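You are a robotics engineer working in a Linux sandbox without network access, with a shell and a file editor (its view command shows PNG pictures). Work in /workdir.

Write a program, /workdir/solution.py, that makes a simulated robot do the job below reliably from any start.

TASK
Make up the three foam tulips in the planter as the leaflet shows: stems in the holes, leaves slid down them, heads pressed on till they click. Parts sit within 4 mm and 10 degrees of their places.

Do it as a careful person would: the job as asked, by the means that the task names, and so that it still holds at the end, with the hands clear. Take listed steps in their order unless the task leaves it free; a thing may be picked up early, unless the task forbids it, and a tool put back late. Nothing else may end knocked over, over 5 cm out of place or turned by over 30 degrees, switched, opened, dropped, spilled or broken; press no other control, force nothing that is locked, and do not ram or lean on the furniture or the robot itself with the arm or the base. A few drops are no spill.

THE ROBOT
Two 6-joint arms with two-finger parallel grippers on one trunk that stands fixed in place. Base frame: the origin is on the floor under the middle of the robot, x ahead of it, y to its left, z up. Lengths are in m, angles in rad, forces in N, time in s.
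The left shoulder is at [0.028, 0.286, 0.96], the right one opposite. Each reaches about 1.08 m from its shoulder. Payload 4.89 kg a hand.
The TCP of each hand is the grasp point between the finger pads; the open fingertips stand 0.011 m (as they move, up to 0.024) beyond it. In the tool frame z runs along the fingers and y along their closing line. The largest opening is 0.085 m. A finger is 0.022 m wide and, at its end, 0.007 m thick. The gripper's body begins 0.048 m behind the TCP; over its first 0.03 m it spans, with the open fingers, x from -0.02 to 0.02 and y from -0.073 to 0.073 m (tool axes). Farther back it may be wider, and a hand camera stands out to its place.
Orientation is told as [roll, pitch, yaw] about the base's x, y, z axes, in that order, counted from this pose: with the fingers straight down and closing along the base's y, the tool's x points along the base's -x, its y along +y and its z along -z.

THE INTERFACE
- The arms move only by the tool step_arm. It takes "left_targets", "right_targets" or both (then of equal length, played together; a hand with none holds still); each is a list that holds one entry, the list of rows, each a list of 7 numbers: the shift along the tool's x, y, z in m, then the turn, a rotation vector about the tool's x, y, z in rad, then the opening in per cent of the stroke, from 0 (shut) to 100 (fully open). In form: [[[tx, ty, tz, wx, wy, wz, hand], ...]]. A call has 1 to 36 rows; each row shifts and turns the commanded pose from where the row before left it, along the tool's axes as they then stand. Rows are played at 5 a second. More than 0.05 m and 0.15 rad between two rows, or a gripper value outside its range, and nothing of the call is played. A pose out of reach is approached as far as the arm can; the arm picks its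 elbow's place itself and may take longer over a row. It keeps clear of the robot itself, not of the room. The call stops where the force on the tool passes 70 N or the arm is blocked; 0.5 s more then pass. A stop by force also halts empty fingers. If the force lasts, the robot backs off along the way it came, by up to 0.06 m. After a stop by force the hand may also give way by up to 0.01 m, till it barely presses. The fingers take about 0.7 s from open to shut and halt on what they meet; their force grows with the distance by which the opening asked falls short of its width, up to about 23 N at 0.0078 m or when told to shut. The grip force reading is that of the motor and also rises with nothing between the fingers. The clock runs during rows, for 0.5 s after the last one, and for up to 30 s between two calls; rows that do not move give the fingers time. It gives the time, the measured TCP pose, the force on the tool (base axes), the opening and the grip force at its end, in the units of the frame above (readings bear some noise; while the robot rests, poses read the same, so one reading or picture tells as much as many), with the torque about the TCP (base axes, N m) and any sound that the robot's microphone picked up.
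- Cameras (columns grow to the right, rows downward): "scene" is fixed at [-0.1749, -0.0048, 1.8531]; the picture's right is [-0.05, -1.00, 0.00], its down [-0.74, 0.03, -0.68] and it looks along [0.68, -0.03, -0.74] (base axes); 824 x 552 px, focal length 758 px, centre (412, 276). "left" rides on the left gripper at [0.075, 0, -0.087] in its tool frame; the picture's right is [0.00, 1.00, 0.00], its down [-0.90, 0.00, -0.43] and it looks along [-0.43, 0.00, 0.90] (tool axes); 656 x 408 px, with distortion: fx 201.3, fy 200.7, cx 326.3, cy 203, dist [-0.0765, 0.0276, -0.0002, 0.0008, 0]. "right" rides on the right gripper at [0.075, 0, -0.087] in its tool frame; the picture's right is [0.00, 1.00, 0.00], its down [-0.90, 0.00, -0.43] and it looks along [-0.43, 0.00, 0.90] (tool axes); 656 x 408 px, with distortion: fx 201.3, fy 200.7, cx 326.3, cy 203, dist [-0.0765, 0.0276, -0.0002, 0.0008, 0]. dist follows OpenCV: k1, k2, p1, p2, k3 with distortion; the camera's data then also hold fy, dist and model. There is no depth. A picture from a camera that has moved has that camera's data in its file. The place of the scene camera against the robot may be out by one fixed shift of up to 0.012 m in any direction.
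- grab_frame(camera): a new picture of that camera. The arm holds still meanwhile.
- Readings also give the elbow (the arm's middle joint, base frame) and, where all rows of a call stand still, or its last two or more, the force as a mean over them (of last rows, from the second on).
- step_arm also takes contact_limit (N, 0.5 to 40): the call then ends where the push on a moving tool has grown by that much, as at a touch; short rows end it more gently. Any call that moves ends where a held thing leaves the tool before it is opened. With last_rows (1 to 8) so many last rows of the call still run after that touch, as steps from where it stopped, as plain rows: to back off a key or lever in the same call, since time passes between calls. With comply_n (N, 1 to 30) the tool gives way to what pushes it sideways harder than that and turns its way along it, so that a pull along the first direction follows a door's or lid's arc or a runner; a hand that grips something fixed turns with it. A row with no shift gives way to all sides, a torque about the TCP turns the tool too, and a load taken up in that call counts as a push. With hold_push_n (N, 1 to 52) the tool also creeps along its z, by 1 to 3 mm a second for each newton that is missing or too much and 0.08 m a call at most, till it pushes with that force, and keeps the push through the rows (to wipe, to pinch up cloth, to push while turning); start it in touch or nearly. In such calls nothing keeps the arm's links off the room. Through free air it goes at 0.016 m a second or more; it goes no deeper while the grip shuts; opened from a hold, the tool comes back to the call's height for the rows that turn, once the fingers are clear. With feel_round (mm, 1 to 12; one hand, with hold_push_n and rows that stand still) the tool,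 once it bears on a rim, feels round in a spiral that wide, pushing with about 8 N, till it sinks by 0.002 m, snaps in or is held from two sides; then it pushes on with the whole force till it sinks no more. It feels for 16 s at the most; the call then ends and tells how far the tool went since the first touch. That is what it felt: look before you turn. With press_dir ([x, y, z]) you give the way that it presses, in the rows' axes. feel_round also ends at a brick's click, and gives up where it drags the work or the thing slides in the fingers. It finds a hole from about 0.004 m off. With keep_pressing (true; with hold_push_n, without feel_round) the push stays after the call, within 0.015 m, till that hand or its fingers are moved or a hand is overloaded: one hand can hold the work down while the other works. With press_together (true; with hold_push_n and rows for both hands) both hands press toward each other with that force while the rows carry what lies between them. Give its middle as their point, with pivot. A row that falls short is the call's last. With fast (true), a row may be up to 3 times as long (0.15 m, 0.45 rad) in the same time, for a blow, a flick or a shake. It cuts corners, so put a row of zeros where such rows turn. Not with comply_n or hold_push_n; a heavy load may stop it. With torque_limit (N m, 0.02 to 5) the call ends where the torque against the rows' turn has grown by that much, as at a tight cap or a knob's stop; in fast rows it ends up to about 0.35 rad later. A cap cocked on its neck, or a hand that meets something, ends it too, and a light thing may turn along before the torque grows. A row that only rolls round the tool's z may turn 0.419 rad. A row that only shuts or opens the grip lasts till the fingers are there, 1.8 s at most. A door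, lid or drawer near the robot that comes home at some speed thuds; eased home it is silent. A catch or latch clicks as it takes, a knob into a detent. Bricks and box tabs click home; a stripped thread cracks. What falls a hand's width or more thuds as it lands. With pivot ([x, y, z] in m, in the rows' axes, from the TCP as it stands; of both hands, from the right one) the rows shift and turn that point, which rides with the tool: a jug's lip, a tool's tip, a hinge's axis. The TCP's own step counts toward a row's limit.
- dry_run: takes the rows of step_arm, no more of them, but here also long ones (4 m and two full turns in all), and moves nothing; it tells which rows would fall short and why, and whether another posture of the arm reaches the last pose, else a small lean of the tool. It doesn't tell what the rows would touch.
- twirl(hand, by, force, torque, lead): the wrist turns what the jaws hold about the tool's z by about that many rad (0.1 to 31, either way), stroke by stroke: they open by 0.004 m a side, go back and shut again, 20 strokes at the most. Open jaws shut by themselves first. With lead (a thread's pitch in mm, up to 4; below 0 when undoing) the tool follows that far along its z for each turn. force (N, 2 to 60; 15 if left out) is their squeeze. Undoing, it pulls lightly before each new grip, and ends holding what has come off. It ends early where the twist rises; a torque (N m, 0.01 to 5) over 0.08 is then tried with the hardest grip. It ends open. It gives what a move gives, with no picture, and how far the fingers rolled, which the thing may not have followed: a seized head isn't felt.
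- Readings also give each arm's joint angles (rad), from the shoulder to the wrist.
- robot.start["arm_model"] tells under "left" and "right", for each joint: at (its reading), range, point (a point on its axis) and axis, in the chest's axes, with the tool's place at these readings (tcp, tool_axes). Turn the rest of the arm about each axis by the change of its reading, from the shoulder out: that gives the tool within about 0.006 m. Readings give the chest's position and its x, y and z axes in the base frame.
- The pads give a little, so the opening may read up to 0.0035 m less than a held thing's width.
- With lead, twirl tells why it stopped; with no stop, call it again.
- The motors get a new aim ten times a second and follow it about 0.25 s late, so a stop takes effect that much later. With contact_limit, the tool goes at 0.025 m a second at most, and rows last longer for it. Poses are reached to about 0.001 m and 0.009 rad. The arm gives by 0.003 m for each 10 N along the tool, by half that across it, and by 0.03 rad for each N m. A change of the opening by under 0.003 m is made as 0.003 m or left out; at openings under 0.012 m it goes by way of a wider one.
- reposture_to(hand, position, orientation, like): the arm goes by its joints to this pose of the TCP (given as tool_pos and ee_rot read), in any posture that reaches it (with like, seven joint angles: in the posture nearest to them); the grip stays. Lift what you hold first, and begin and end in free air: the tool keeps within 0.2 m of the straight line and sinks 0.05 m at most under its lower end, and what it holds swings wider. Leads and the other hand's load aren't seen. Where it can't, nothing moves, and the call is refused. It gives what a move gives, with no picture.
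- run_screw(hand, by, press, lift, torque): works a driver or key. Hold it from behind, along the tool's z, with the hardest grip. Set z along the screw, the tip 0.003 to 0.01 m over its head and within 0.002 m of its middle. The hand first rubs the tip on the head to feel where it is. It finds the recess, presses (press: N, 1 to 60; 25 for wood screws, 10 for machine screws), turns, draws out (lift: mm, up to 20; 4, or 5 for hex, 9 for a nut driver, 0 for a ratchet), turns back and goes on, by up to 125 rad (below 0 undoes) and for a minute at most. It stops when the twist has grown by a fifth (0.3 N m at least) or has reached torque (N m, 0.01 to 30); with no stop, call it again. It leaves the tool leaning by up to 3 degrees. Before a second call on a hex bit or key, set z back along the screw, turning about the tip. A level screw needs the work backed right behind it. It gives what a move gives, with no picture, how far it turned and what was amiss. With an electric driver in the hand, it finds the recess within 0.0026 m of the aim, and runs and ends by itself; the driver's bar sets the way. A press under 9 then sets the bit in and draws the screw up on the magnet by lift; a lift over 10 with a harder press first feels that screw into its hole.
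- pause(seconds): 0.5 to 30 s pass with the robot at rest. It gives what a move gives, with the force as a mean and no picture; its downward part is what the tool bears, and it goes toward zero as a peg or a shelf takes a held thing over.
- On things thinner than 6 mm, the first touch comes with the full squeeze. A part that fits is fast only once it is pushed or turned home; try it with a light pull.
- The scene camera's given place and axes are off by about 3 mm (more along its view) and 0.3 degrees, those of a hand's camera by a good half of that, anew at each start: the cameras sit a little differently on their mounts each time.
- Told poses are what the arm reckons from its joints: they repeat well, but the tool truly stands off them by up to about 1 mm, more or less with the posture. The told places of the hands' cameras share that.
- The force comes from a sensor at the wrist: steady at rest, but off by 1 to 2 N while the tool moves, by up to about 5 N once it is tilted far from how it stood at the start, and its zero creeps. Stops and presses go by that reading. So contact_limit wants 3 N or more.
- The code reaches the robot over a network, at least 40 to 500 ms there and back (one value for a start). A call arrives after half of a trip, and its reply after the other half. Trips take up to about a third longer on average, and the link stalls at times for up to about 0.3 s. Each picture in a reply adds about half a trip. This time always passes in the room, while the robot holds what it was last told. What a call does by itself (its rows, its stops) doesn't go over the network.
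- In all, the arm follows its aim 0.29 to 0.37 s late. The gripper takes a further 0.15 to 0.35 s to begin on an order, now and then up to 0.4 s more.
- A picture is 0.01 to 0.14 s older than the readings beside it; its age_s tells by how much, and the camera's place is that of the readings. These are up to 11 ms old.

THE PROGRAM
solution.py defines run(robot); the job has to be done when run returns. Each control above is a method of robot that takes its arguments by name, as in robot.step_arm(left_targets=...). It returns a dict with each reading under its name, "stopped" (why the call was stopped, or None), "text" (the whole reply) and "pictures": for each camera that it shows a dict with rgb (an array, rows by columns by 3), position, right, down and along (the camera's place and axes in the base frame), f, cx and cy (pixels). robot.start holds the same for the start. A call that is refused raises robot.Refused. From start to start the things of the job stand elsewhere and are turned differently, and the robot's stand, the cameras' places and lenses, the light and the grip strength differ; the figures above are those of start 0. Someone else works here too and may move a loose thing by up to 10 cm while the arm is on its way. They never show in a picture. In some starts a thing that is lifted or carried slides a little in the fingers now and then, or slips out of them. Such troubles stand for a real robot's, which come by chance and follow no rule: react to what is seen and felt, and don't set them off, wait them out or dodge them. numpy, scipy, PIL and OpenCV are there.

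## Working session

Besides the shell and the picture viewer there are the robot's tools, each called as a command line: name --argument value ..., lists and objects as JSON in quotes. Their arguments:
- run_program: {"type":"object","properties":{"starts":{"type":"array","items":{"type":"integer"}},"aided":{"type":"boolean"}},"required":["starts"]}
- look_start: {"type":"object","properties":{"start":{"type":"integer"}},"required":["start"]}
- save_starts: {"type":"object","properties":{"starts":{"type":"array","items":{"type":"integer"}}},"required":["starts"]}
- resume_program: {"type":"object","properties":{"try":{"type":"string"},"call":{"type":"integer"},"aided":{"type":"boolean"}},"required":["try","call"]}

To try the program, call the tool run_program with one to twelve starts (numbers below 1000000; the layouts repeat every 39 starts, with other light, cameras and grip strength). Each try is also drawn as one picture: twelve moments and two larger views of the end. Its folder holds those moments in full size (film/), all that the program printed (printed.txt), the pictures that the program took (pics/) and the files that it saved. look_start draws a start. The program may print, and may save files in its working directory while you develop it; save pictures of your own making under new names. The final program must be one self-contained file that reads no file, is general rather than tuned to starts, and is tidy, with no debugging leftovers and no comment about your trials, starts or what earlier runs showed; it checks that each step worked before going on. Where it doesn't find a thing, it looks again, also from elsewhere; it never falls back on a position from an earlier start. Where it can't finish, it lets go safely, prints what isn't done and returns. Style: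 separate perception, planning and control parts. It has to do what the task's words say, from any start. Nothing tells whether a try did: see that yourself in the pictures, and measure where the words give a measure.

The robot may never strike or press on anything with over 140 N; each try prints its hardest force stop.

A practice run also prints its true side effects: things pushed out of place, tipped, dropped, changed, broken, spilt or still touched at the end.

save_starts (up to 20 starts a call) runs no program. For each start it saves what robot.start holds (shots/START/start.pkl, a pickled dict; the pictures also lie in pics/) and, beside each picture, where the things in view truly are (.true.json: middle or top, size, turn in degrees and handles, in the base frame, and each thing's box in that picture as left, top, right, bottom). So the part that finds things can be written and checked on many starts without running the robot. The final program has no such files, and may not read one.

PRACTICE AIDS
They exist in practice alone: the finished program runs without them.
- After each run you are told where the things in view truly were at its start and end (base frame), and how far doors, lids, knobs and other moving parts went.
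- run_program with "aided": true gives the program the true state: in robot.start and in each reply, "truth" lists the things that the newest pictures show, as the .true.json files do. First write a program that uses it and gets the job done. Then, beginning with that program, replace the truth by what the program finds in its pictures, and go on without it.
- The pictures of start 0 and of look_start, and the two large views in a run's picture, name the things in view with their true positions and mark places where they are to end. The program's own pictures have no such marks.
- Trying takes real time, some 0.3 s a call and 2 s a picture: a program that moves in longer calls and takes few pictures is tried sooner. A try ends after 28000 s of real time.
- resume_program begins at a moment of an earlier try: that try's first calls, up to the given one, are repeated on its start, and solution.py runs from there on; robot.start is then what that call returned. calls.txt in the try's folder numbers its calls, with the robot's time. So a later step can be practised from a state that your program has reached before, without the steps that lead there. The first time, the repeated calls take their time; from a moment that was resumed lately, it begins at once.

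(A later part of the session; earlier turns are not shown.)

```bash
cd /workdir; cat src/3_perception.py | tail -n +331; cat src/5_control.py
```

```text
    for _ in range(3):
        weight = ramp(dark, 0.4 * depth, 0.8 * depth) * (norm(grid.points - spot) < 5.5 * MM)
        spot = np.tensordot(weight, grid.points, 2) / weight.sum() if weight.any() else spot
    radius = np.sqrt(weight.sum() / np.pi) * grid.cell
    return spot if depth > 0.3 and 2 * MM < radius < 5 * MM and norm(spot - origin(mouth)) < 9 * MM else None


def fit_planter(views, planter, others):
    return fit(SOIL, planter, views, [8 * MM, 8 * MM, 1e-5, 1e-5, 1e-5, 0.1], others=others)


def calibrate(views, planter, marks):
    """Finds how a hand's camera sits from marks on the planter, and returns the planter's pose.

    `marks` holds (view, point in the planter's frame, pixel where it shows).
    """
    camera = views[0].camera
    spread = np.array([2 * MM] * 3 + [0.2 * DEG] * 3 + [20 * MM, 20 * MM, 0.5 * MM, 0.1])

    def unpack(values):
        values = values * spread
        camera.seat = pose(values[:3], values[3:6])
        return planter @ pose(values[6:9], values[9] * Z)

    def misfit(values):
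        place = unpack(values)
        return np.concatenate([(view.project(apply(place, point[None])[0]) - pixel) / 0.3
                               for view, point, pixel in marks] + [values])

    return unpack(least_squares(misfit, np.zeros(10), loss='soft_l1').x)


def hole_marks(views, planter, others):
    """Where each hole shows: by its dark spot, or by the soil's outline once a stem stands in the planter."""
    marks = []
    for view in views:
        here, quality = fit_planter([view], planter, others)
        for hole in range(3):
            if any(other.name == 'stem' for other in others):
                spot = origin(hole_pose(here @ rise(-2 * MM), hole)) if quality > 0.6 else None
            else:
                spot = find_hole(view, hole_pose(here, hole), others)
            if spot is not None:
                marks.append((view, origin(hole_pose(rise(-2 * MM), hole)), view.project(spot)))
    return marks


def print_on_side(views, planter, others):
    """How much red print shows on the planter's front side, or None if no view shows that side well."""
    along, up = np.meshgrid(np.arange(-0.065, 0.065, 0.001), np.arange(0.012, 0.048, 0.001))
    side = apply(planter, np.stack([along, np.full_like(along, -0.0375), up], -1))
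    best, amount = 500, None
    for view in views:
        pixels = view.project(side)
        seen = sample(view.clear * (1 - view.cover(others)), pixels) > 0.99
        corners = pixels[[0, 0, -1, -1], [0, -1, -1, 0]].astype(np.float32)
        area = cv2.contourArea(corners) * seen.mean()
        if (origin(view.place) - side[0, 0]) @ planter[:3, 1] < 0 and seen.mean() > 0.4 and area > best:
            red = sample(view.chroma[..., 0], pixels)
            best, amount = area, np.percentile((red - cv2.blur(red, (21, 1)))[seen], 92)
    return amount


# --- Loose parts ---------------------------------------------------------------------------------

@functools.cache
def probes(shape):
    """Points spread through a part's body, by colour."""
    rng = np.random.default_rng(0)
    found = {}
    for colour in dict.fromkeys(shape.colours):
        hulls = [hull for hull, own in zip(shape.hulls, shape.colours) if own == colour]
        areas = np.array([hull.area for hull in hulls])
        points = []
        for hull in rng.choice(hulls, 400, p=areas / areas.sum()):
            corners = hull.points[rng.choice(len(hull.points), 3, replace=False)]
            points.append(0.85 * rng.dirichlet([0.5] * 3) @ corners + 0.15 * hull.points.mean(0))
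        points, chosen = np.array(points), [0]
        while len(chosen) < 6 + 30 * areas.sum() / sum(hull.area for hull in shape.hulls):
            chosen.append(np.argmax(norm(points[:, None] - points[chosen]).min(1)))
        found[colour] = points[chosen]
    return found


class Search:
    """Looks for one kind of part in a set of views, leaving aside what the `known` things explain."""

    def __init__(self, name, views, known, table):
        self.name, self.shape, self.views, self.table = name, PARTS[name], views, table
        self.rng = np.random.default_rng(0)
        self.probes = probes(self.shape)
        self.main = max(self.probes, key=lambda colour: len(self.probes[colour]))
        self.leave_aside(known)

    def leave_aside(self, known):
        self.maps = [self._evidence(view, known) for view in self.views]

    def _evidence(self, view, known):
        """For each colour a map: above 0 where the part may show, below 0 where it cannot, else 0."""
        soil = view.cover([Thing('soil', SOIL, thing.place) for thing in known if thing.shape is PLANTER])
        soil = cv2.erode(soil, np.ones((7, 7)))

        def beside(things):
            return (1 - view.cover(things) * (1 - soil)) * (1 - view.cover([t for t in things if t.name in PARTS]))

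        telling = view.clear * beside([thing for thing in known if {'cream', self.main} & set(thing.shape.colours)])
        if self.main != 'green':
            telling *= cv2.erode(view.cover([self.table]), np.ones((7, 7)))
        bare, maps = beside(known), {}
        for colour in self.probes:
            # A small piece may be hidden by the main one, whose colour is thus no evidence against it.
            fits = 2 * np.maximum(cv2.dilate(view.colour(colour), CROSS), 0.5 * view.colour(self.main)) - 1
            maps[colour] = fits * telling * np.where(fits > 0, 1, bare)
        return maps

    def votes(self, places):
        """The evidence at each probe in each view, as an array of poses by views by probes."""
        return np.concatenate([np.stack([sample(maps[colour], view.project(apply(places, points)))
                                         for view, maps in zip(self.views, self.maps)], 1)
                               for colour, points in self.probes.items()], 2)

    def score(self, places):
        return self.votes(places).mean(2).sum(1)

    def support(self, place):
        """The share of the evidence that speaks for a pose."""
        votes = self.votes(place[None])
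        return votes.clip(0).sum() / (np.abs(votes).sum() + 5)

    def guesses(self, turns, heights):
        """Poses with these turns and heights of the lowest point, each put under a pixel of the part's colour."""
        points = self.probes[self.main]
        seeds = [(origin(view.place), view.rays(np.argwhere(maps[self.main] > 0.4)[:, ::-1]))
                 for view, maps in zip(self.views, self.maps)]
        eyes = np.concatenate([np.tile(eye, (len(rays), 1)) for eye, rays in seeds])
        rays = np.concatenate([rays for _, rays in seeds])
        eyes, rays = eyes[rays[:, 2] < -0.2], rays[rays[:, 2] < -0.2]
        if not len(rays):
            return turns[:0]
        pick = self.rng.choice(len(rays), len(turns))
        probe = np.einsum('nij,nj->ni', turns[:, :3, :3], self.rng.choice(points, len(turns)))
        foot = heights - (turns[:, 2, :3] @ np.vstack(self.shape.corners).T).min(1)
        hit = eyes[pick] + rays[pick] * ((foot + probe[:, 2] - eyes[pick, 2]) / rays[pick, 2])[:, None]
        return pose(hit - probe) @ turns

    def improve(self, places, freedom):
        """Shakes each pose about its middle, ever more gently, keeping what scores better."""
        middle = pose(self.shape.middle)
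        for scale in (1, 1, 0.7, 0.5, 0.35, 0.25):
            change = self.rng.normal(size=(len(places), 40, 6)) * freedom * scale
            change[:, 0] = 0
            centres = pose(origin(places @ middle))[:, None]
            tries = centres @ pose(change[..., :3], change[..., 3:]) @ inv(centres) @ places[:, None]
            scores = self.score(tries.reshape(-1, 4, 4)).reshape(len(places), -1)
            places = tries[np.arange(len(places)), scores.argmax(1)]
        return places, scores.max(1)

    def candidates(self, allowed):
        """The best poses, standing or lying, whose middles pass the test `allowed`."""
        count, rng, found = 15000, self.rng, []
        yaws, propped = spin(rng.uniform(0, 2 * np.pi, count)), rng.choice([0, 1, 1, 2], count)
        leans, rolls, raised = propped * [rng.normal(0, 12 * DEG, count), rng.normal(0, 30 * DEG, count),
                                          rng.exponential(6 * MM, count)]
        floors = TABLE_TOP + rng.choice([0] * 5 + [RACK_HEIGHT - 5 * MM, SOIL_HEIGHT - 3 * MM], count)
        standing = [(yaws, rng.uniform(0, 12 * MM, count), [3 * MM] * 3 + [0, 0, 0.3])]
        lying = [(yaws @ lean(slant + leans) @ spin(roll + rolls), raised, [3 * MM] * 3 + [0.15] * 3)
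                 for slant, roll in LYING[self.name]]
        for turns, lifts, freedom in standing + lying:
            places = self.guesses(turns, floors + lifts)
            places = places[allowed(origin(places @ pose(self.shape.middle)))]
            if len(places):
                places = places[np.argsort(-self.score(places))]
                places, scores = self.improve(self._spread(places[:600], 12 * MM, 30), np.array(freedom))
                found += list(self._spread(places[np.argsort(-scores)], 25 * MM, 4))
        return found

    def _spread(self, places, apart, most):
        feet, kept = origin(places), []
        for i, foot in enumerate(feet):
            if len(kept) < most and all(norm(foot - feet[k]) > apart for k in kept):
                kept.append(i)
        return places[kept]


def laid_flat(part):
    """The nearest pose in which a part lies on the table."""
    across = np.cross(Z, axis(part.place))
    turn = (LYING[part.name][0][0] - tilt(part.place)) * across / norm(across)
    flat = pose(part.middle, turn) @ pose(-part.middle) @ part.place
    return rise(TABLE_TOP - apply(flat, np.vstack(part.shape.corners))[:, 2].min()) @ flat


def settle(name, place, views, others):
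    """The exact pose of a loose part that is near `place`, and the share of its outline found."""
    shape = PARTS[name]
    if tilt(place) > 12 * DEG:
        frame = pose(origin(place @ pose(shape.middle)))
        place, quality = fit(shape, place, views, [8 * MM, 8 * MM, 4 * MM, 0.2, 0.2, 0.3], frame, others)
        if tilt(place) > 20 * DEG:
            flat = laid_flat(Thing(name, shape, place))
            if norm(apply(flat - place, shape.cloud)).max() > 3.5 * MM:
                return place, quality
            return fit(shape, flat, views, [4 * MM, 4 * MM, 1e-5, 1e-5, 1e-5, 0.1], frame, others)
    upright = at(origin(place), spin(heading(place)))
    return fit(shape, upright, views, [8 * MM, 8 * MM, 4 * MM, 1 * DEG, 1 * DEG, 0.3], others=others)


def fit_loose(view, part, others):
    """The pose of a loose part from a close view of where it was, and the share of its outline found."""
    if is_lying(part.place):
        freedom = [4 * MM, 4 * MM, 0.1 * MM, 0.2 * DEG, 0.2 * DEG, 8 * DEG]
    else:
        freedom = [4 * MM, 4 * MM, 0.5 * MM, 1 * DEG, 1 * DEG, 8 * DEG if part.name == 'leaf' else 1e-5]
    return fit(part.shape, part.place, [view], freedom, pose(part.middle), others, reach=8)


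def is_possible(part, others):
    """Whether a part rests on something and lies within nothing."""
    cloud = part.cloud
    gaps = {other: other.shape.distance(apply(inv(other.place), cloud)) for other in others}
    borne = any(gap.min() < 4 * MM for other, gap in gaps.items() if other.name not in PARTS)
    within = any((gap < (2 if other.name in PARTS else -1) * MM).mean() > 0.3 for other, gap in gaps.items())
    lowest = cloud[:, 2].min() - TABLE_TOP
    return lowest > -5 * MM and (lowest < 5 * MM or borne) and not within


def find_parts(name, views, known, table, allowed, most):
    """Up to `most` parts of one kind on the table, leaving aside the `known` things. Doubtful ones come last."""
    shape, found, fits = PARTS[name], [], []
    search = Search(name, views, known, table)
    for least in (0.6, 0.6, 0.6, 0.5, 0.38):
        if len(found) < most:
            fits += [settle(name, place, views, known + found)
                     for place in search.candidates(allowed) if search.support(place) > 0.5]
        while len(found) < most:
            fits = [entry for entry in fits if is_possible(Thing(name, shape, entry[0]), known + found)]
            ratings = [quality * search.support(place) for place, quality in fits]
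            if max(ratings, default=0) < least:
                break
            found.append(Thing(name, shape, fits[np.argmax(ratings)][0]))
            log('  cand', name, least, max(ratings), found[-1]) #DEBUG
            search.leave_aside(known + found)
    return found


def presence(view, thing, others):
    """The share of a thing that shows in its own colours where it is believed to be; None if it is hardly in view."""
    colours, points = list(probes(thing.shape)), max(probes(thing.shape).values(), key=len)
    if thing.shape is PLANTER:
        colours, points = ['soil'], SOIL.cloud[::12] * (0.9, 0.8, 1)
    points = apply(thing.place, points)
    pixels = view.project(points)[None]
    seen = (sample(view.clear, pixels)[0] > 0.99) & (norm(points - origin(view.place)) < 0.45)
    seen[seen] = ~view.hides(points[seen], others)
    if seen.mean() < 0.3:
        return None
    fits = cv2.dilate(np.max([view.colour(colour) for colour in colours], axis=0), np.ones((5, 5)))
    return (sample(fits, pixels)[0][seen] > 0.5).mean()


# --- Parts in the hand and in the planter --------------------------------------------------------

def fit_held(view, part, gap, ways):
    """The pose of a part in the fingers, and the share of its outline found.

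    One picture says little of how far away the part is, so that is kept unless it fits better
    shifted along one of the directions `ways`. How far a stem has slid does not show and has to be felt.
    """
    shape, tool = part.shape, view.own[0].place
    if part.name == 'stem':
        pivot = part.place @ rise((inv(part.place) @ tool)[2, 3])
        freedom = [0.4 * MM, 1.2 * MM, 0.1 * MM, 1.2 * DEG, 1.5 * DEG, 1e-5]
        return fit(shape, part.place, [view], freedom, pivot, reach=8)
    if part.name in HEADS:
        shape = squashed(shape, tool[:3, 1] @ part.place[:3, :3], gap + 0.5 * MM)
    turn, doubt = (4 * DEG, 0.055) if part.name == 'leaf' else (1 * DEG, 0.1)
    freedom, fits = [2 * MM, 2 * MM, 0.1 * MM, turn, turn, turn], []
    for slide in [0 * Z] + [length * MM * way for way in ways for length in range(-9, 28, 3) if length]:
        start = pose(slide) @ part.place
        sight = Rotation.align_vectors([origin(start) - origin(view.place)], [Z])[0].as_rotvec()
        place, quality = fit(shape, start, [view], freedom, pose(origin(start), sight), reach=8)
        fits.append((quality - norm(origin(place) - origin(start)) / (18 * MM) - doubt * slide.any(), place, quality))
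    return max(fits, key=first)[1:]


def fit_planted(views, part, mouth, others):
    """The pose of a part in the planter: a stem leans a little in its hole, and a leaf turns and slides on it."""
    if part.name == 'leaf':
        pivot, freedom = mouth, [0.7 * MM, 0.7 * MM, 2 * MM, 1 * DEG, 1 * DEG, 10 * DEG]
        starts = part.place @ spin(np.array([0, -12, 12, -25, 25, -40, 40, -55, 55, -72, 72, 90]) * DEG)
    else:
        pivot, freedom = mouth @ rise(-18 * MM), [0.5 * MM, 0.5 * MM, 0.4 * MM, 2 * DEG, 2 * DEG, 1e-5]
        leans = pose(turn=2.5 * DEG * np.array([0 * X, X, -X, Y, -Y]))
        starts = [part.place, *pivot @ leans @ rise((inv(pivot) @ part.place)[2, 3])]
    best = None, -1
    for start in starts:
        if best[1] < 0.78:
            place, quality = fit(part.shape, start, views, freedom, pivot, others, reach=8)
            if quality > best[1] + (0 if part.name == 'leaf' else 0.08):
                best = place, quality
    return best


# =============================================================================
# Control
# =============================================================================

TOUCH = 3.5        # N
FIRM_GRIP = 6      # N


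class Setback(Exception):
    """Something did not go as planned."""


class Arm:
    """One arm with its gripper and its camera."""

    def __init__(self, robot, side):
        self.robot, self.side = robot, side
        self.model, self.camera = ArmModel(robot.start, side), Camera()
        self.opening, self.load = STROKE, None
        self.calibrated = False
        self.clicks = 0
        self.read(robot.start)

    def read(self, reply):
        turn = Rotation.from_euler('xyz', reply[f'{self.side}_ee_rot']).as_rotvec()
        self.tool = pose(reply[f'{self.side}_tool_pos'], turn) @ DOWN
        self.joints = np.array(reply[f'{self.side}_joint angles'])[self.model.used]
        self.gap, self.squeeze = reply[f'{self.side}_finger_gap'], reply[f'{self.side}_grip_force']
        self.clicks += any(word in str(reply.get('heard')) for word in ('snap', 'click'))

    @property
    def held(self):
        """The load, in the base frame."""
        return Thing(self.load.name, self.load.shape, self.tool @ self.load.place)

    def command(self, poses, openings, **options):
        """Leads the tool through poses, one a row. Returns why it was stopped, or None."""
        steps = inv(np.concatenate([[self.tool], poses[:-1]])) @ poses
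        rows = np.column_stack([origin(steps), turn_of(steps), np.broadcast_to(100 * openings / STROKE, len(steps))])
        try:
            reply = self.robot.step_arm(**{f'{self.side}_targets': [rows.tolist()]}, **options)
        except self.robot.Refused as refusal:
            raise Setback(f'a move was refused: {refusal}') from refusal
        self.read(reply)
        log_move(self, poses[-1], reply, len(poses), options) #DEBUG
        return reply['stopped']

    def play(self, poses, **options):
        """Moves through any number of poses. Returns whether a touch, if asked for, stopped it."""
        for begin in range(0, len(poses), 36):
            stopped = self.command(poses[begin:begin + 36], self.opening, **options)
            if stopped and not (options and 'force' in stopped):
                raise Setback(f'a move was {stopped.split(";")[0]}')
            if stopped:
                return True
        return False

    def follow(self, legs, step=45 * MM):
        """Moves through free air along legs of poses, slowing at the corners, and gently with a load."""
        rows, here = [], self.tool
        step, turn = (20 * MM, 0.09) if self.load else (step, 0.135)
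        for leg in legs:
            rows.append(paced(np.concatenate([[here], leg]), step, turn, eased=True))
            here = leg[-1]
        for path in (np.concatenate([*rows, [here]]), None):
            self.play(between(self.tool, here, 3) if path is None else path)
            miss = norm(origin(self.tool) - origin(here))
            if miss < 4 * MM:
                return
            if miss > 25 * MM:
                break
        raise Setback(f'the {self.side} arm fell short of its goal')

    def move(self, goal):
        self.follow([goal[None]], 25 * MM)

    def line_up(self, goal, tip=0 * Z):
        """Makes small moves till the point `tip` of the tool frame is just where `goal` has it."""
        for _ in range(3):
            if norm((apply(self.tool, tip[None]) - apply(goal, tip[None]))[0] * (1, 1, 0.5)) > 0.6 * MM:
                self.move(goal)

    def feel(self, goal, limit=TOUCH, step=2 * MM):
        """Moves slowly toward a pose till the push has grown by `limit`. Returns whether it was stopped."""
        return self.play(paced(np.array([self.tool, goal]), step, 0.03), contact_limit=limit)

    def grip(self, opening, gently=False):
        """Sets the fingers, if need be in small steps so that they do not knock a light thing over."""
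        if opening != self.opening:
            count = max(int(abs(opening - self.opening) / (4 * MM)), 1) if gently else 1
            openings = np.append(np.linspace(self.opening, opening, count + 1)[1:], opening)
            self.opening = opening
            if self.command(np.array([self.tool] * len(openings)), openings):
                self.command(np.array([self.tool] * 2), opening)

    def hold(self):
        """Tightens a slack grip. Returns whether there is something between the fingers."""
        for _ in range(2):
            if self.squeeze < FIRM_GRIP:
                self.grip(self.opening - 4 * MM if self.opening > 16 * MM else 0)
        return self.gap > 2 * MM and self.squeeze > 1

    def release(self, opening):
        """Lets go and draws the fingers back."""
        self.load = None
        self.grip(opening)
        self.move(self.tool @ rise(-60 * MM))

    def retake(self, load):
        """Shuts the fingers, and holds a load again if it has clung to one of them."""
        self.grip(squeeze_for(load.name, load.width))
        if self.hold():
            self.load, load.failures = load, load.failures + 1

    def take_picture(self):
        return self.robot.grab_frame(camera=self.side)['pictures'][self.side]

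    def view(self, picture, *loads):
        return View(picture, self.camera, [Thing('hand', gripper(self.gap), self.tool), *loads])
```

run_program --starts '[205,206,207,208,209,210,211,212,213,214,215,216]'

```text
start 205: the program ran to its end; ended at 586 s after 261 calls; force stops 0; side effects: none; picture: runs/039_start205/film.png
truly, at the start (base frame, m): tulip planter middle [0.811, -0.226, 0.749], turned 166.0 degrees; tulip stem middle [0.902, -0.393, 0.796], turned -29.0 degrees; tulip stem middle [0.932, -0.338, 0.796], turned -29.0 degrees; tulip stem middle [0.961, -0.284, 0.796], turned -29.0 degrees; tulip leaf sleeve middle [0.478, 0.11, 0.757], turned 92.0 degrees; tulip leaf sleeve middle [0.669, 0.115, 0.757], turned -162.0 degrees; tulip leaf sleeve middle [0.502, -0.032, 0.757], turned 114.0 degrees; tulip head middle [0.737, 0.191, 0.75], turned -179.0 degrees; tulip head middle [0.639, -0.098, 0.76], turned 118.0 degrees; tulip head middle [0.566, 0.157, 0.75], turned 83.0 degrees; leaf board middle [0.577, 0.026, 0.733], turned -45.0 degrees; flower board middle [0.669, -0.083, 0.73], turned -45.0 degrees
truly, at the end (base frame, m): tulip planter middle [0.81, -0.226, 0.749], turned 166.0 degrees; tulip stem middle [0.858, -0.238, 0.798], turned -18.0 degrees; tulip stem middle [0.762, -0.214, 0.798], turned -21.0 degrees; tulip leaf sleeve middle [0.811, -0.226, 0.813], turned 54.0 degrees; tulip leaf sleeve middle [0.762, -0.214, 0.813], turned -126.0 degrees; tulip leaf sleeve middle [0.859, -0.238, 0.813], turned 50.0 degrees; tulip head middle [0.857, -0.237, 0.884], turned 150.0 degrees; tulip head middle [0.811, -0.227, 0.904], turned 104.0 degrees; tulip head middle [0.763, -0.214, 0.884], turned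 48.0 degrees
The three tulips are made up.

start 206: the program ran to its end; ended at 548 s after 261 calls; force stops 0; side effects: none; picture: runs/039_start206/film.png
truly, at the start (base frame, m): tulip planter middle [0.737, -0.218, 0.749], turned 124.0 degrees; tulip stem middle [0.844, -0.414, 0.796], turned -36.0 degrees; tulip stem middle [0.88, -0.364, 0.796], turned -36.0 degrees; tulip stem middle [0.917, -0.314, 0.796], turned -36.0 degrees; tulip leaf sleeve middle [0.651, -0.282, 0.757], turned 63.0 degrees; tulip leaf sleeve middle [0.61, -0.222, 0.757], turned 162.0 degrees; tulip leaf sleeve middle [0.544, 0.077, 0.767], turned 106.0 degrees; tulip head middle [0.352, 0.005, 0.75], turned 152.0 degrees; tulip head middle [0.476, -0.158, 0.75], turned -176.0 degrees; tulip head middle [0.708, -0.36, 0.75], turned -41.0 degrees; leaf board middle [0.509, 0.068, 0.733], turned -45.0 degrees; flower board middle [0.545, -0.084, 0.73], turned -45.0 degrees; leaflet middle [0.805, -0.043, 0.853], turned -45.0 degrees
truly, at the end (base frame, m): tulip planter middle [0.737, -0.218, 0.749], turned 124.0 degrees; tulip stem middle [0.709, -0.177, 0.798], turned -22.0 degrees; tulip stem middle [0.765, -0.26, 0.798], turned -31.0 degrees; tulip stem middle [0.736, -0.218, 0.818], turned -30.0 degrees; tulip leaf sleeve middle [0.736, -0.218, 0.813], turned 6.0 degrees; tulip leaf sleeve middle [0.709, -0.177, 0.813], turned 8.0 degrees; tulip leaf sleeve middle [0.765, -0.26, 0.813], turned 7.0 degrees; tulip head middle [0.764, -0.261, 0.884], turned 118.0 degrees; tulip head middle [0.736, -0.218, 0.904], turned -176.0 degrees; tulip head middle [0.71, -0.177, 0.884], turned -33.0 degrees
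The three tulips are made up.

start 207: the program ran to its end; ended at 634 s after 286 calls; force stops 0; side effects: none; picture: runs/039_start207/film.png
truly, at the start (base frame, m): tulip planter middle [0.745, -0.204, 0.749], turned 100.0 degrees; tulip stem middle [0.83, -0.4, 0.796], turned -46.0 degrees; tulip stem middle [0.875, -0.357, 0.796], turned -46.0 degrees; tulip stem middle [0.919, -0.313, 0.796], turned -46.0 degrees; tulip leaf sleeve middle [0.442, 0.156, 0.757], turned 59.0 degrees; tulip leaf sleeve middle [0.456, -0.029, 0.767], turned -122.0 degrees; tulip leaf sleeve middle [0.58, 0.11, 0.757], turned 143.0 degrees; tulip head middle [0.545, -0.099, 0.76], turned 178.0 degrees; tulip head middle [0.659, -0.079, 0.75], turned -89.0 degrees; tulip head middle [0.617, -0.148, 0.75], turned -117.0 degrees; leaf board middle [0.506, 0.026, 0.733], turned -45.0 degrees; leaflet middle [0.841, -0.008, 0.853], turned -45.0 degrees; flower board middle [0.587, -0.039, 0.73], turned -43.0 degrees
truly, at the end (base frame, m): tulip planter middle [0.745, -0.204, 0.749], turned 100.0 degrees; tulip stem middle [0.754, -0.254, 0.798], turned -35.0 degrees; tulip stem middle [0.737, -0.155, 0.798], turned -29.0 degrees; tulip stem middle [0.746, -0.205, 0.818], turned -34.0 degrees; tulip leaf sleeve middle [0.745, -0.204, 0.813], turned -17.0 degrees; tulip leaf sleeve middle [0.737, -0.155, 0.813], turned 165.0 degrees; tulip leaf sleeve middle [0.754, -0.253, 0.813], turned 159.0 degrees; tulip head middle [0.754, -0.254, 0.884], turned 167.0 degrees; tulip head middle [0.747, -0.205, 0.904], turned -98.0 degrees; tulip head middle [0.738, -0.155, 0.884], turned -112.0 degrees
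The three tulips are made up.

start 208: the program ran to its end; ended at 759 s after 331 calls; force stops 0; side effects: none; picture: runs/039_start208/film.png
truly, at the start (base frame, m): tulip planter middle [0.784, -0.118, 0.749], turned -43.0 degrees; tulip stem middle [0.9, -0.402, 0.796], turned -37.0 degrees; tulip stem middle [0.938, -0.353, 0.796], turned -37.0 degrees; tulip stem middle [0.975, -0.304, 0.796], turned -37.0 degrees; tulip leaf sleeve middle [0.749, -0.202, 0.757], turned -179.0 degrees; tulip leaf sleeve middle [0.433, 0.034, 0.757], turned -41.0 degrees; tulip leaf sleeve middle [0.532, 0.008, 0.767], turned -59.0 degrees; tulip head middle [0.88, -0.21, 0.75], turned 39.0 degrees; tulip head middle [0.541, 0.139, 0.75], turned -121.0 degrees; tulip head middle [0.666, 0.132, 0.75], turned -5.0 degrees; leaf board middle [0.577, 0.025, 0.733], turned -45.0 degrees; stem rack middle [0.936, -0.353, 0.736], turned -37.0 degrees; flower board middle [0.651, -0.049, 0.73], turned -45.0 degrees
truly, at the end (base frame, m): tulip planter middle [0.784, -0.118, 0.749], turned -43.0 degrees; tulip stem middle [0.748, -0.084, 0.798], turned -37.0 degrees; tulip stem middle [0.82, -0.151, 0.798], turned -29.0 degrees; tulip stem middle [0.785, -0.118, 0.818], turned -38.0 degrees; tulip leaf sleeve middle [0.747, -0.083, 0.813], turned -157.0 degrees; tulip leaf sleeve middle [0.784, -0.117, 0.813], turned 23.0 degrees; tulip leaf sleeve middle [0.82, -0.152, 0.813], turned -157.0 degrees; tulip head middle [0.748, -0.084, 0.884], turned 46.0 degrees; tulip head middle [0.786, -0.117, 0.904], turned -145.0 degrees; tulip head middle [0.819, -0.15, 0.884], turned -25.0 degrees
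The three tulips are made up.

start 209: the program ran to its end; ended at 821 s after 314 calls; force stops 0; side effects: none; picture: runs/039_start209/film.png
truly, at the start (base frame, m): tulip planter middle [0.712, -0.104, 0.749], turned -45.0 degrees; tulip stem middle [0.792, -0.351, 0.796], turned -38.0 degrees; tulip stem middle [0.83, -0.302, 0.796], turned -38.0 degrees; tulip stem middle [0.869, -0.254, 0.796], turned -38.0 degrees; tulip leaf sleeve middle [0.362, 0.123, 0.729], turned -141.0 degrees; tulip leaf sleeve middle [0.544, 0.221, 0.757], turned 90.0 degrees; tulip leaf sleeve middle [0.436, 0.134, 0.767], turned 126.0 degrees; tulip head middle [0.591, -0.092, 0.75], turned 156.0 degrees; tulip head middle [0.747, -0.272, 0.75], turned 163.0 degrees; tulip head middle [0.677, -0.197, 0.75], turned 47.0 degrees; flower board middle [0.545, -0.013, 0.73], turned -45.0 degrees; leaf board middle [0.428, 0.083, 0.733], turned -38.0 degrees; leaflet middle [0.805, 0.028, 0.853], turned -45.0 degrees; stem rack middle [0.829, -0.302, 0.736], turned -38.0 degrees
truly, at the end (base frame, m): tulip planter middle [0.712, -0.104, 0.749], turned -45.0 degrees; tulip stem middle [0.677, -0.068, 0.798], turned -3.0 degrees; tulip stem middle [0.711, -0.103, 0.818], turned -18.0 degrees; tulip stem middle [0.747, -0.139, 0.798], turned -28.0 degrees; tulip leaf sleeve middle [0.747, -0.139, 0.813], turned -158.0 degrees; tulip leaf sleeve middle [0.676, -0.069, 0.813], turned -161.0 degrees; tulip leaf sleeve middle [0.712, -0.103, 0.813], turned 19.0 degrees; tulip head middle [0.677, -0.068, 0.884], turned 146.0 degrees; tulip head middle [0.71, -0.102, 0.904], turned -175.0 degrees; tulip head middle [0.746, -0.14, 0.884], turned 46.0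 degrees
The three tulips are made up.

start 210: the program ran to its end; ended at 573 s after 268 calls; force stops 0; side effects: none; picture: runs/039_start210/film.png
truly, at the start (base frame, m): tulip planter middle [0.658, -0.115, 0.749], turned -30.0 degrees; tulip stem middle [0.815, -0.311, 0.796], turned -58.0 degrees; tulip stem middle [0.867, -0.278, 0.796], turned -58.0 degrees; tulip stem middle [0.92, -0.245, 0.796], turned -58.0 degrees; tulip leaf sleeve middle [0.429, 0.023, 0.757], turned 158.0 degrees; tulip leaf sleeve middle [0.552, 0.278, 0.757], turned 176.0 degrees; tulip leaf sleeve middle [0.498, 0.191, 0.757], turned 41.0 degrees; tulip head middle [0.541, -0.03, 0.76], turned -27.0 degrees; tulip head middle [0.819, -0.147, 0.75], turned -12.0 degrees; tulip head middle [0.772, -0.192, 0.75], turned -84.0 degrees; leaf board middle [0.506, 0.096, 0.733], turned -45.0 degrees; flower board middle [0.576, 0.033, 0.73], turned -43.0 degrees; stem rack middle [0.866, -0.277, 0.736], turned -58.0 degrees; leaflet middle [0.864, 0.035, 0.853], turned -44.0 degrees
truly, at the end (base frame, m): tulip planter middle [0.659, -0.115, 0.749], turned -30.0 degrees; tulip stem middle [0.701, -0.141, 0.798], turned -36.0 degrees; tulip stem middle [0.616, -0.09, 0.798], turned -34.0 degrees; tulip stem middle [0.658, -0.115, 0.818], turned -43.0 degrees; tulip leaf sleeve middle [0.701, -0.14, 0.813], turned -144.0 degrees; tulip leaf sleeve middle [0.658, -0.115, 0.813], turned 33.0 degrees; tulip leaf sleeve middle [0.616, -0.09, 0.813], turned 31.0 degrees; tulip head middle [0.617, -0.09, 0.884], turned -38.0 degrees; tulip head middle [0.658, -0.115, 0.904], turned -43.0 degrees; tulip head middle [0.701, -0.142, 0.884], turned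 -82.0 degrees
The three tulips are made up.

start 211: the program ran to its end; ended at 725 s after 307 calls; force stops 0; side effects: none; picture: runs/039_start211/film.png
truly, at the start (base frame, m): tulip planter middle [0.795, -0.264, 0.749], turned 115.0 degrees; tulip stem middle [0.855, -0.415, 0.796], turned -62.0 degrees; tulip stem middle [0.91, -0.386, 0.796], turned -62.0 degrees; tulip stem middle [0.965, -0.358, 0.796], turned -62.0 degrees; tulip leaf sleeve middle [0.499, -0.095, 0.757], turned 5.0 degrees; tulip leaf sleeve middle [0.561, -0.017, 0.767], turned 163.0 degrees; tulip leaf sleeve middle [0.642, 0.094, 0.757], turned 63.0 degrees; tulip head middle [0.473, 0.069, 0.75], turned -57.0 degrees; tulip head middle [0.644, -0.111, 0.76], turned 24.0 degrees; tulip head middle [0.41, 0.051, 0.75], turned 141.0 degrees; leaf board middle [0.576, -0.043, 0.733], turned -28.0 degrees; stem rack middle [0.908, -0.385, 0.736], turned -62.0 degrees; flower board middle [0.659, -0.127, 0.73], turned -43.0 degrees; leaflet middle [0.886, -0.053, 0.853], turned -46.0 degrees
truly, at the end (base frame, m): tulip planter middle [0.795, -0.264, 0.749], turned 115.0 degrees; tulip stem middle [0.815, -0.31, 0.798], turned -52.0 degrees; tulip stem middle [0.775, -0.219, 0.798], turned -42.0 degrees; tulip stem middle [0.794, -0.263, 0.818], turned -63.0 degrees; tulip leaf sleeve middle [0.815, -0.31, 0.813], turned -3.0 degrees; tulip leaf sleeve middle [0.795, -0.264, 0.813], turned 178.0 degrees; tulip leaf sleeve middle [0.774, -0.219, 0.813], turned 1.0 degrees; tulip head middle [0.815, -0.311, 0.884], turned -91.0 degrees; tulip head middle [0.793, -0.262, 0.904], turned -2.0 degrees; tulip head middle [0.775, -0.219, 0.884], turned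 101.0 degrees
The three tulips are made up.

start 212: the program ran to its end; ended at 836 s after 354 calls; force stops 0; side effects: none; picture: runs/039_start212/film.png
truly, at the start (base frame, m): tulip planter middle [0.751, -0.222, 0.749], turned 137.0 degrees; tulip stem middle [0.914, -0.354, 0.796], turned -15.0 degrees; tulip stem middle [0.929, -0.294, 0.796], turned -15.0 degrees; tulip stem middle [0.945, -0.234, 0.796], turned -15.0 degrees; tulip leaf sleeve middle [0.435, 0.001, 0.767], turned 83.0 degrees; tulip leaf sleeve middle [0.615, -0.154, 0.757], turned 30.0 degrees; tulip leaf sleeve middle [0.664, -0.09, 0.757], turned -19.0 degrees; tulip head middle [0.649, -0.244, 0.75], turned 94.0 degrees; tulip head middle [0.485, 0.145, 0.75], turned -88.0 degrees; tulip head middle [0.554, -0.055, 0.76], turned 121.0 degrees; leaf board middle [0.506, 0.026, 0.733], turned -45.0 degrees; leaflet middle [0.8, 0.039, 0.853], turned -46.0 degrees; flower board middle [0.581, -0.049, 0.73], turned -45.0 degrees
truly, at the end (base frame, m): tulip planter middle [0.751, -0.222, 0.749], turned 137.0 degrees; tulip stem middle [0.787, -0.255, 0.798], turned -3.0 degrees; tulip stem middle [0.714, -0.187, 0.798], turned -7.0 degrees; tulip stem middle [0.751, -0.223, 0.818], turned -18.0 degrees; tulip leaf sleeve middle [0.714, -0.188, 0.813], turned 22.0 degrees; tulip leaf sleeve middle [0.751, -0.222, 0.813], turned 18.0 degrees; tulip leaf sleeve middle [0.787, -0.256, 0.813], turned 21.0 degrees; tulip head middle [0.785, -0.255, 0.884], turned 88.0 degrees; tulip head middle [0.752, -0.223, 0.904], turned -134.0 degrees; tulip head middle [0.713, -0.186, 0.884], turned 108.0 degrees
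The three tulips are made up.

start 213: the program ran to its end; ended at 905 s after 319 calls; force stops 0; side effects: none; picture: runs/039_start213/film.png
truly, at the start (base frame, m): tulip planter middle [0.745, -0.227, 0.749], turned 12.0 degrees; tulip stem middle [0.826, -0.387, 0.796], turned -65.0 degrees; tulip stem middle [0.882, -0.361, 0.796], turned -65.0 degrees; tulip stem middle [0.938, -0.335, 0.796], turned -65.0 degrees; tulip leaf sleeve middle [0.607, 0.161, 0.757], turned -112.0 degrees; tulip leaf sleeve middle [0.41, 0.036, 0.757], turned 22.0 degrees; tulip leaf sleeve middle [0.496, 0.023, 0.767], turned 71.0 degrees; tulip head middle [0.624, -0.185, 0.75], turned -11.0 degrees; tulip head middle [0.663, -0.108, 0.75], turned 163.0 degrees; tulip head middle [0.429, 0.118, 0.75], turned -21.0 degrees; leaf board middle [0.506, 0.026, 0.733], turned -45.0 degrees; flower board middle [0.581, -0.049, 0.73], turned -45.0 degrees; stem rack middle [0.881, -0.36, 0.736], turned -65.0 degrees; leaflet middle [0.864, -0.023, 0.853], turned -45.0 degrees
truly, at the end (base frame, m): tulip planter middle [0.745, -0.227, 0.749], turned 12.0 degrees; tulip stem middle [0.696, -0.237, 0.798], turned -54.0 degrees; tulip stem middle [0.795, -0.217, 0.798], turned -66.0 degrees; tulip stem middle [0.746, -0.227, 0.818], turned -52.0 degrees; tulip leaf sleeve middle [0.795, -0.216, 0.813], turned -102.0 degrees; tulip leaf sleeve middle [0.745, -0.227, 0.813], turned 76.0 degrees; tulip leaf sleeve middle [0.696, -0.237, 0.813], turned -102.0 degrees; tulip head middle [0.694, -0.237, 0.884], turned -17.0 degrees; tulip head middle [0.746, -0.228, 0.904], turned -169.0 degrees; tulip head middle [0.795, -0.218, 0.884], turned -68.0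 degrees
Setback: a move was stopped in row 11 (right hand): the held thing left the tool
Setback: the leaf part is not in the hand
The three tulips are made up.

start 214: the program ran to its end; ended at 628 s after 289 calls; force stops 0; side effects: none; picture: runs/039_start214/film.png
truly, at the start (base frame, m): tulip planter middle [0.516, -0.63, 0.749], turned -84.0 degrees; tulip stem middle [0.413, -0.847, 0.796], turned -64.0 degrees; tulip stem middle [0.469, -0.82, 0.796], turned -64.0 degrees; tulip stem middle [0.524, -0.793, 0.796], turned -64.0 degrees; tulip leaf sleeve middle [0.709, -0.285, 0.757], turned 67.0 degrees; tulip leaf sleeve middle [0.609, -0.178, 0.757], turned 69.0 degrees; tulip leaf sleeve middle [0.501, -0.209, 0.757], turned -118.0 degrees; tulip head middle [0.465, -0.487, 0.75], turned -45.0 degrees; tulip head middle [0.39, -0.553, 0.75], turned -5.0 degrees; tulip head middle [0.396, -0.49, 0.75], turned 59.0 degrees; stem rack middle [0.467, -0.819, 0.736], turned -64.0 degrees; leaf board middle [0.476, -0.29, 0.733], turned -90.0 degrees
truly, at the end (base frame, m): tulip planter middle [0.516, -0.63, 0.749], turned -84.0 degrees; tulip stem middle [0.516, -0.629, 0.818], turned -46.0 degrees; tulip stem middle [0.521, -0.679, 0.798], turned -44.0 degrees; tulip stem middle [0.511, -0.58, 0.798], turned -55.0 degrees; tulip leaf sleeve middle [0.521, -0.679, 0.813], turned 158.0 degrees; tulip leaf sleeve middle [0.516, -0.629, 0.813], turned -20.0 degrees; tulip leaf sleeve middle [0.511, -0.58, 0.813], turned 162.0 degrees; tulip head middle [0.512, -0.58, 0.884], turned -52.0 degrees; tulip head middle [0.516, -0.629, 0.904], turned 30.0 degrees; tulip head middle [0.52, -0.678, 0.884], turned 46.0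 degrees
The three tulips are made up.

start 215: the program ran to its end; ended at 731 s after 333 calls; force stops 0; side effects: none; picture: runs/039_start215/film.png
truly, at the start (base frame, m): tulip planter middle [0.706, -0.186, 0.749], turned -175.0 degrees; tulip stem middle [0.841, -0.399, 0.796], turned -28.0 degrees; tulip stem middle [0.869, -0.344, 0.796], turned -28.0 degrees; tulip stem middle [0.898, -0.289, 0.796], turned -28.0 degrees; tulip leaf sleeve middle [0.513, 0.045, 0.767], turned 36.0 degrees; tulip leaf sleeve middle [0.482, 0.136, 0.757], turned -78.0 degrees; tulip leaf sleeve middle [0.65, 0.162, 0.757], turned 122.0 degrees; tulip head middle [0.76, -0.306, 0.75], turned -97.0 degrees; tulip head middle [0.593, -0.128, 0.75], turned -152.0 degrees; tulip head middle [0.537, -0.093, 0.76], turned -45.0 degrees; leaf board middle [0.516, 0.032, 0.733], turned -46.0 degrees; flower board middle [0.581, -0.049, 0.73], turned -45.0 degrees; stem rack middle [0.868, -0.344, 0.736], turned -28.0 degrees; leaflet middle [0.864, -0.029, 0.853], turned -44.0 degrees
truly, at the end (base frame, m): tulip planter middle [0.706, -0.186, 0.749], turned -175.0 degrees; tulip stem middle [0.756, -0.182, 0.798], turned -16.0 degrees; tulip stem middle [0.655, -0.189, 0.798], turned -13.0 degrees; tulip stem middle [0.705, -0.185, 0.818], turned -20.0 degrees; tulip leaf sleeve middle [0.656, -0.189, 0.813], turned 66.0 degrees; tulip leaf sleeve middle [0.706, -0.186, 0.813], turned -113.0 degrees; tulip leaf sleeve middle [0.756, -0.181, 0.813], turned 72.0 degrees; tulip head middle [0.757, -0.182, 0.884], turned -83.0 degrees; tulip head middle [0.704, -0.183, 0.904], turned -145.0 degrees; tulip head middle [0.654, -0.188, 0.884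], turned -64.0 degrees
The three tulips are made up.

start 216: the program ran to its end; ended at 1405 s after 578 calls; force stops 0; side effects: none; picture: runs/039_start216/film.png
truly, at the start (base frame, m): tulip planter middle [0.621, 0.489, 0.749], turned 2.0 degrees; tulip stem middle [0.862, 0.474, 0.796], turned -13.0 degrees; tulip stem middle [0.877, 0.534, 0.796], turned -13.0 degrees; tulip stem middle [0.891, 0.595, 0.796], turned -13.0 degrees; tulip leaf sleeve middle [0.334, 0.555, 0.767], turned 7.0 degrees; tulip leaf sleeve middle [0.226, 0.513, 0.757], turned -67.0 degrees; tulip leaf sleeve middle [0.33, 0.364, 0.757], turned -172.0 degrees; tulip head middle [0.252, 0.622, 0.75], turned -138.0 degrees; tulip head middle [0.758, 0.453, 0.75], turned 64.0 degrees; tulip head middle [0.329, 0.645, 0.75], turned 26.0 degrees; leaf board middle [0.34, 0.476, 0.733], turned 0.0 degrees
truly, at the end (base frame, m): tulip planter middle [0.621, 0.489, 0.749], turned 2.0 degrees; tulip stem middle [0.67, 0.49, 0.798], turned -8.0 degrees; tulip stem middle [0.57, 0.488, 0.798], turned 20.0 degrees; tulip stem middle [0.62, 0.489, 0.818], turned -162.0 degrees; tulip leaf sleeve middle [0.571, 0.487, 0.813], turned -117.0 degrees; tulip leaf sleeve middle [0.671, 0.49, 0.813], turned -110.0 degrees; tulip leaf sleeve middle [0.621, 0.489, 0.813], turned 63.0 degrees; tulip head middle [0.57, 0.489, 0.884], turned -156.0 degrees; tulip head middle [0.619, 0.489, 0.904], turned 98.0 degrees; tulip head middle [0.669, 0.49, 0.884], turned 167.0 degrees
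Setback: a move was stopped in row 14 (left hand): the held thing left the tool
Setback: the stem part is not in the hand
Setback: the fingers missed the stem part
Setback: a move was stopped in row 18 (left hand): the held thing left the tool
Setback: the stem part is not in the hand
Setback: the left arm fell short of its goal
Setback: the left arm fell short of its goal
Setback: a move was stopped in row 7 (left hand): the held thing left the tool
Setback: the white part is not in the hand
The three tulips are made up.
```

```bash
cd /workdir; ls runs/039_start215 runs/039_start215/film; ls runs/039_start215/pics | tail -30; tail -60 runs/039_start215/calls.txt | cut -c1-170
```

```text
runs/039_start215:
calls.txt
film
film.png
pics
printed.txt
solution.py

runs/039_start215/film:
00_0s.png
01_26s.png
02_80s.png
03_104s.png
04_133s.png
05_174s.png
06_247s.png
07_306s.png
08_383s.png
09_477s.png
10_657s.png
11_731s.png
328_right.json
328_right.png
330_right.json
330_right.png
333_right.json
333_right.png
335_right.json
335_right.png
343_right.json
343_right.png
345_right.json
345_right.png
347_right.json
347_right.png
350_right.json
350_right.png
358_right.json
358_right.png
360_right.json
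360_right.png
362_right.json
362_right.png
364_right.json
364_right.png
374_right.json
374_right.png
376_right.json
376_right.png
378_right.json
378_right.png
274 592.5 s step_arm
275 592.6 s grab_frame
276 595.8 s step_arm
277 596.9 s step_arm
278 599.5 s step_arm
279 601.4 s step_arm
280 605.4 s step_arm
281 607.5 s step_arm
282 609.0 s step_arm
283 613.7 s step_arm
284 613.8 s grab_frame
285 616.6 s step_arm
286 616.7 s grab_frame
287 621.5 s step_arm
288 621.6 s grab_frame
289 625.5 s step_arm
290 625.6 s grab_frame
291 628.7 s step_arm
292 631.3 s step_arm
293 633.1 s step_arm
294 635.8 s step_arm
295 638.0 s step_arm
296 639.5 s step_arm
297 644.8 s step_arm
298 645.0 s grab_frame
299 647.5 s step_arm
300 647.7 s grab_frame
301 653.0 s step_arm
302 653.2 s grab_frame
303 657.2 s step_arm
304 657.3 s grab_frame
305 660.4 s step_arm
306 663.2 s step_arm
307 664.8 s step_arm
308 667.8 s step_arm
309 669.9 s step_arm
310 671.5 s step_arm
311 676.8 s step_arm
312 676.9 s grab_frame
313 679.7 s step_arm
314 679.8 s grab_frame
315 685.8 s step_arm
316 685.9 s grab_frame
317 689.1 s step_arm
318 689.3 s grab_frame
319 692.4 s step_arm
320 693.5 s step_arm
321 696.3 s step_arm
322 697.8 s step_arm
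323 701.3 s step_arm
324 703.4 s step_arm
325 705.0 s step_arm
326 710.3 s step_arm
327 710.5 s grab_frame
328 713.2 s step_arm
329 713.4 s grab_frame
330 719.3 s step_arm
331 719.4 s grab_frame
332 723.7 s step_arm
333 730.9 s step_arm
```

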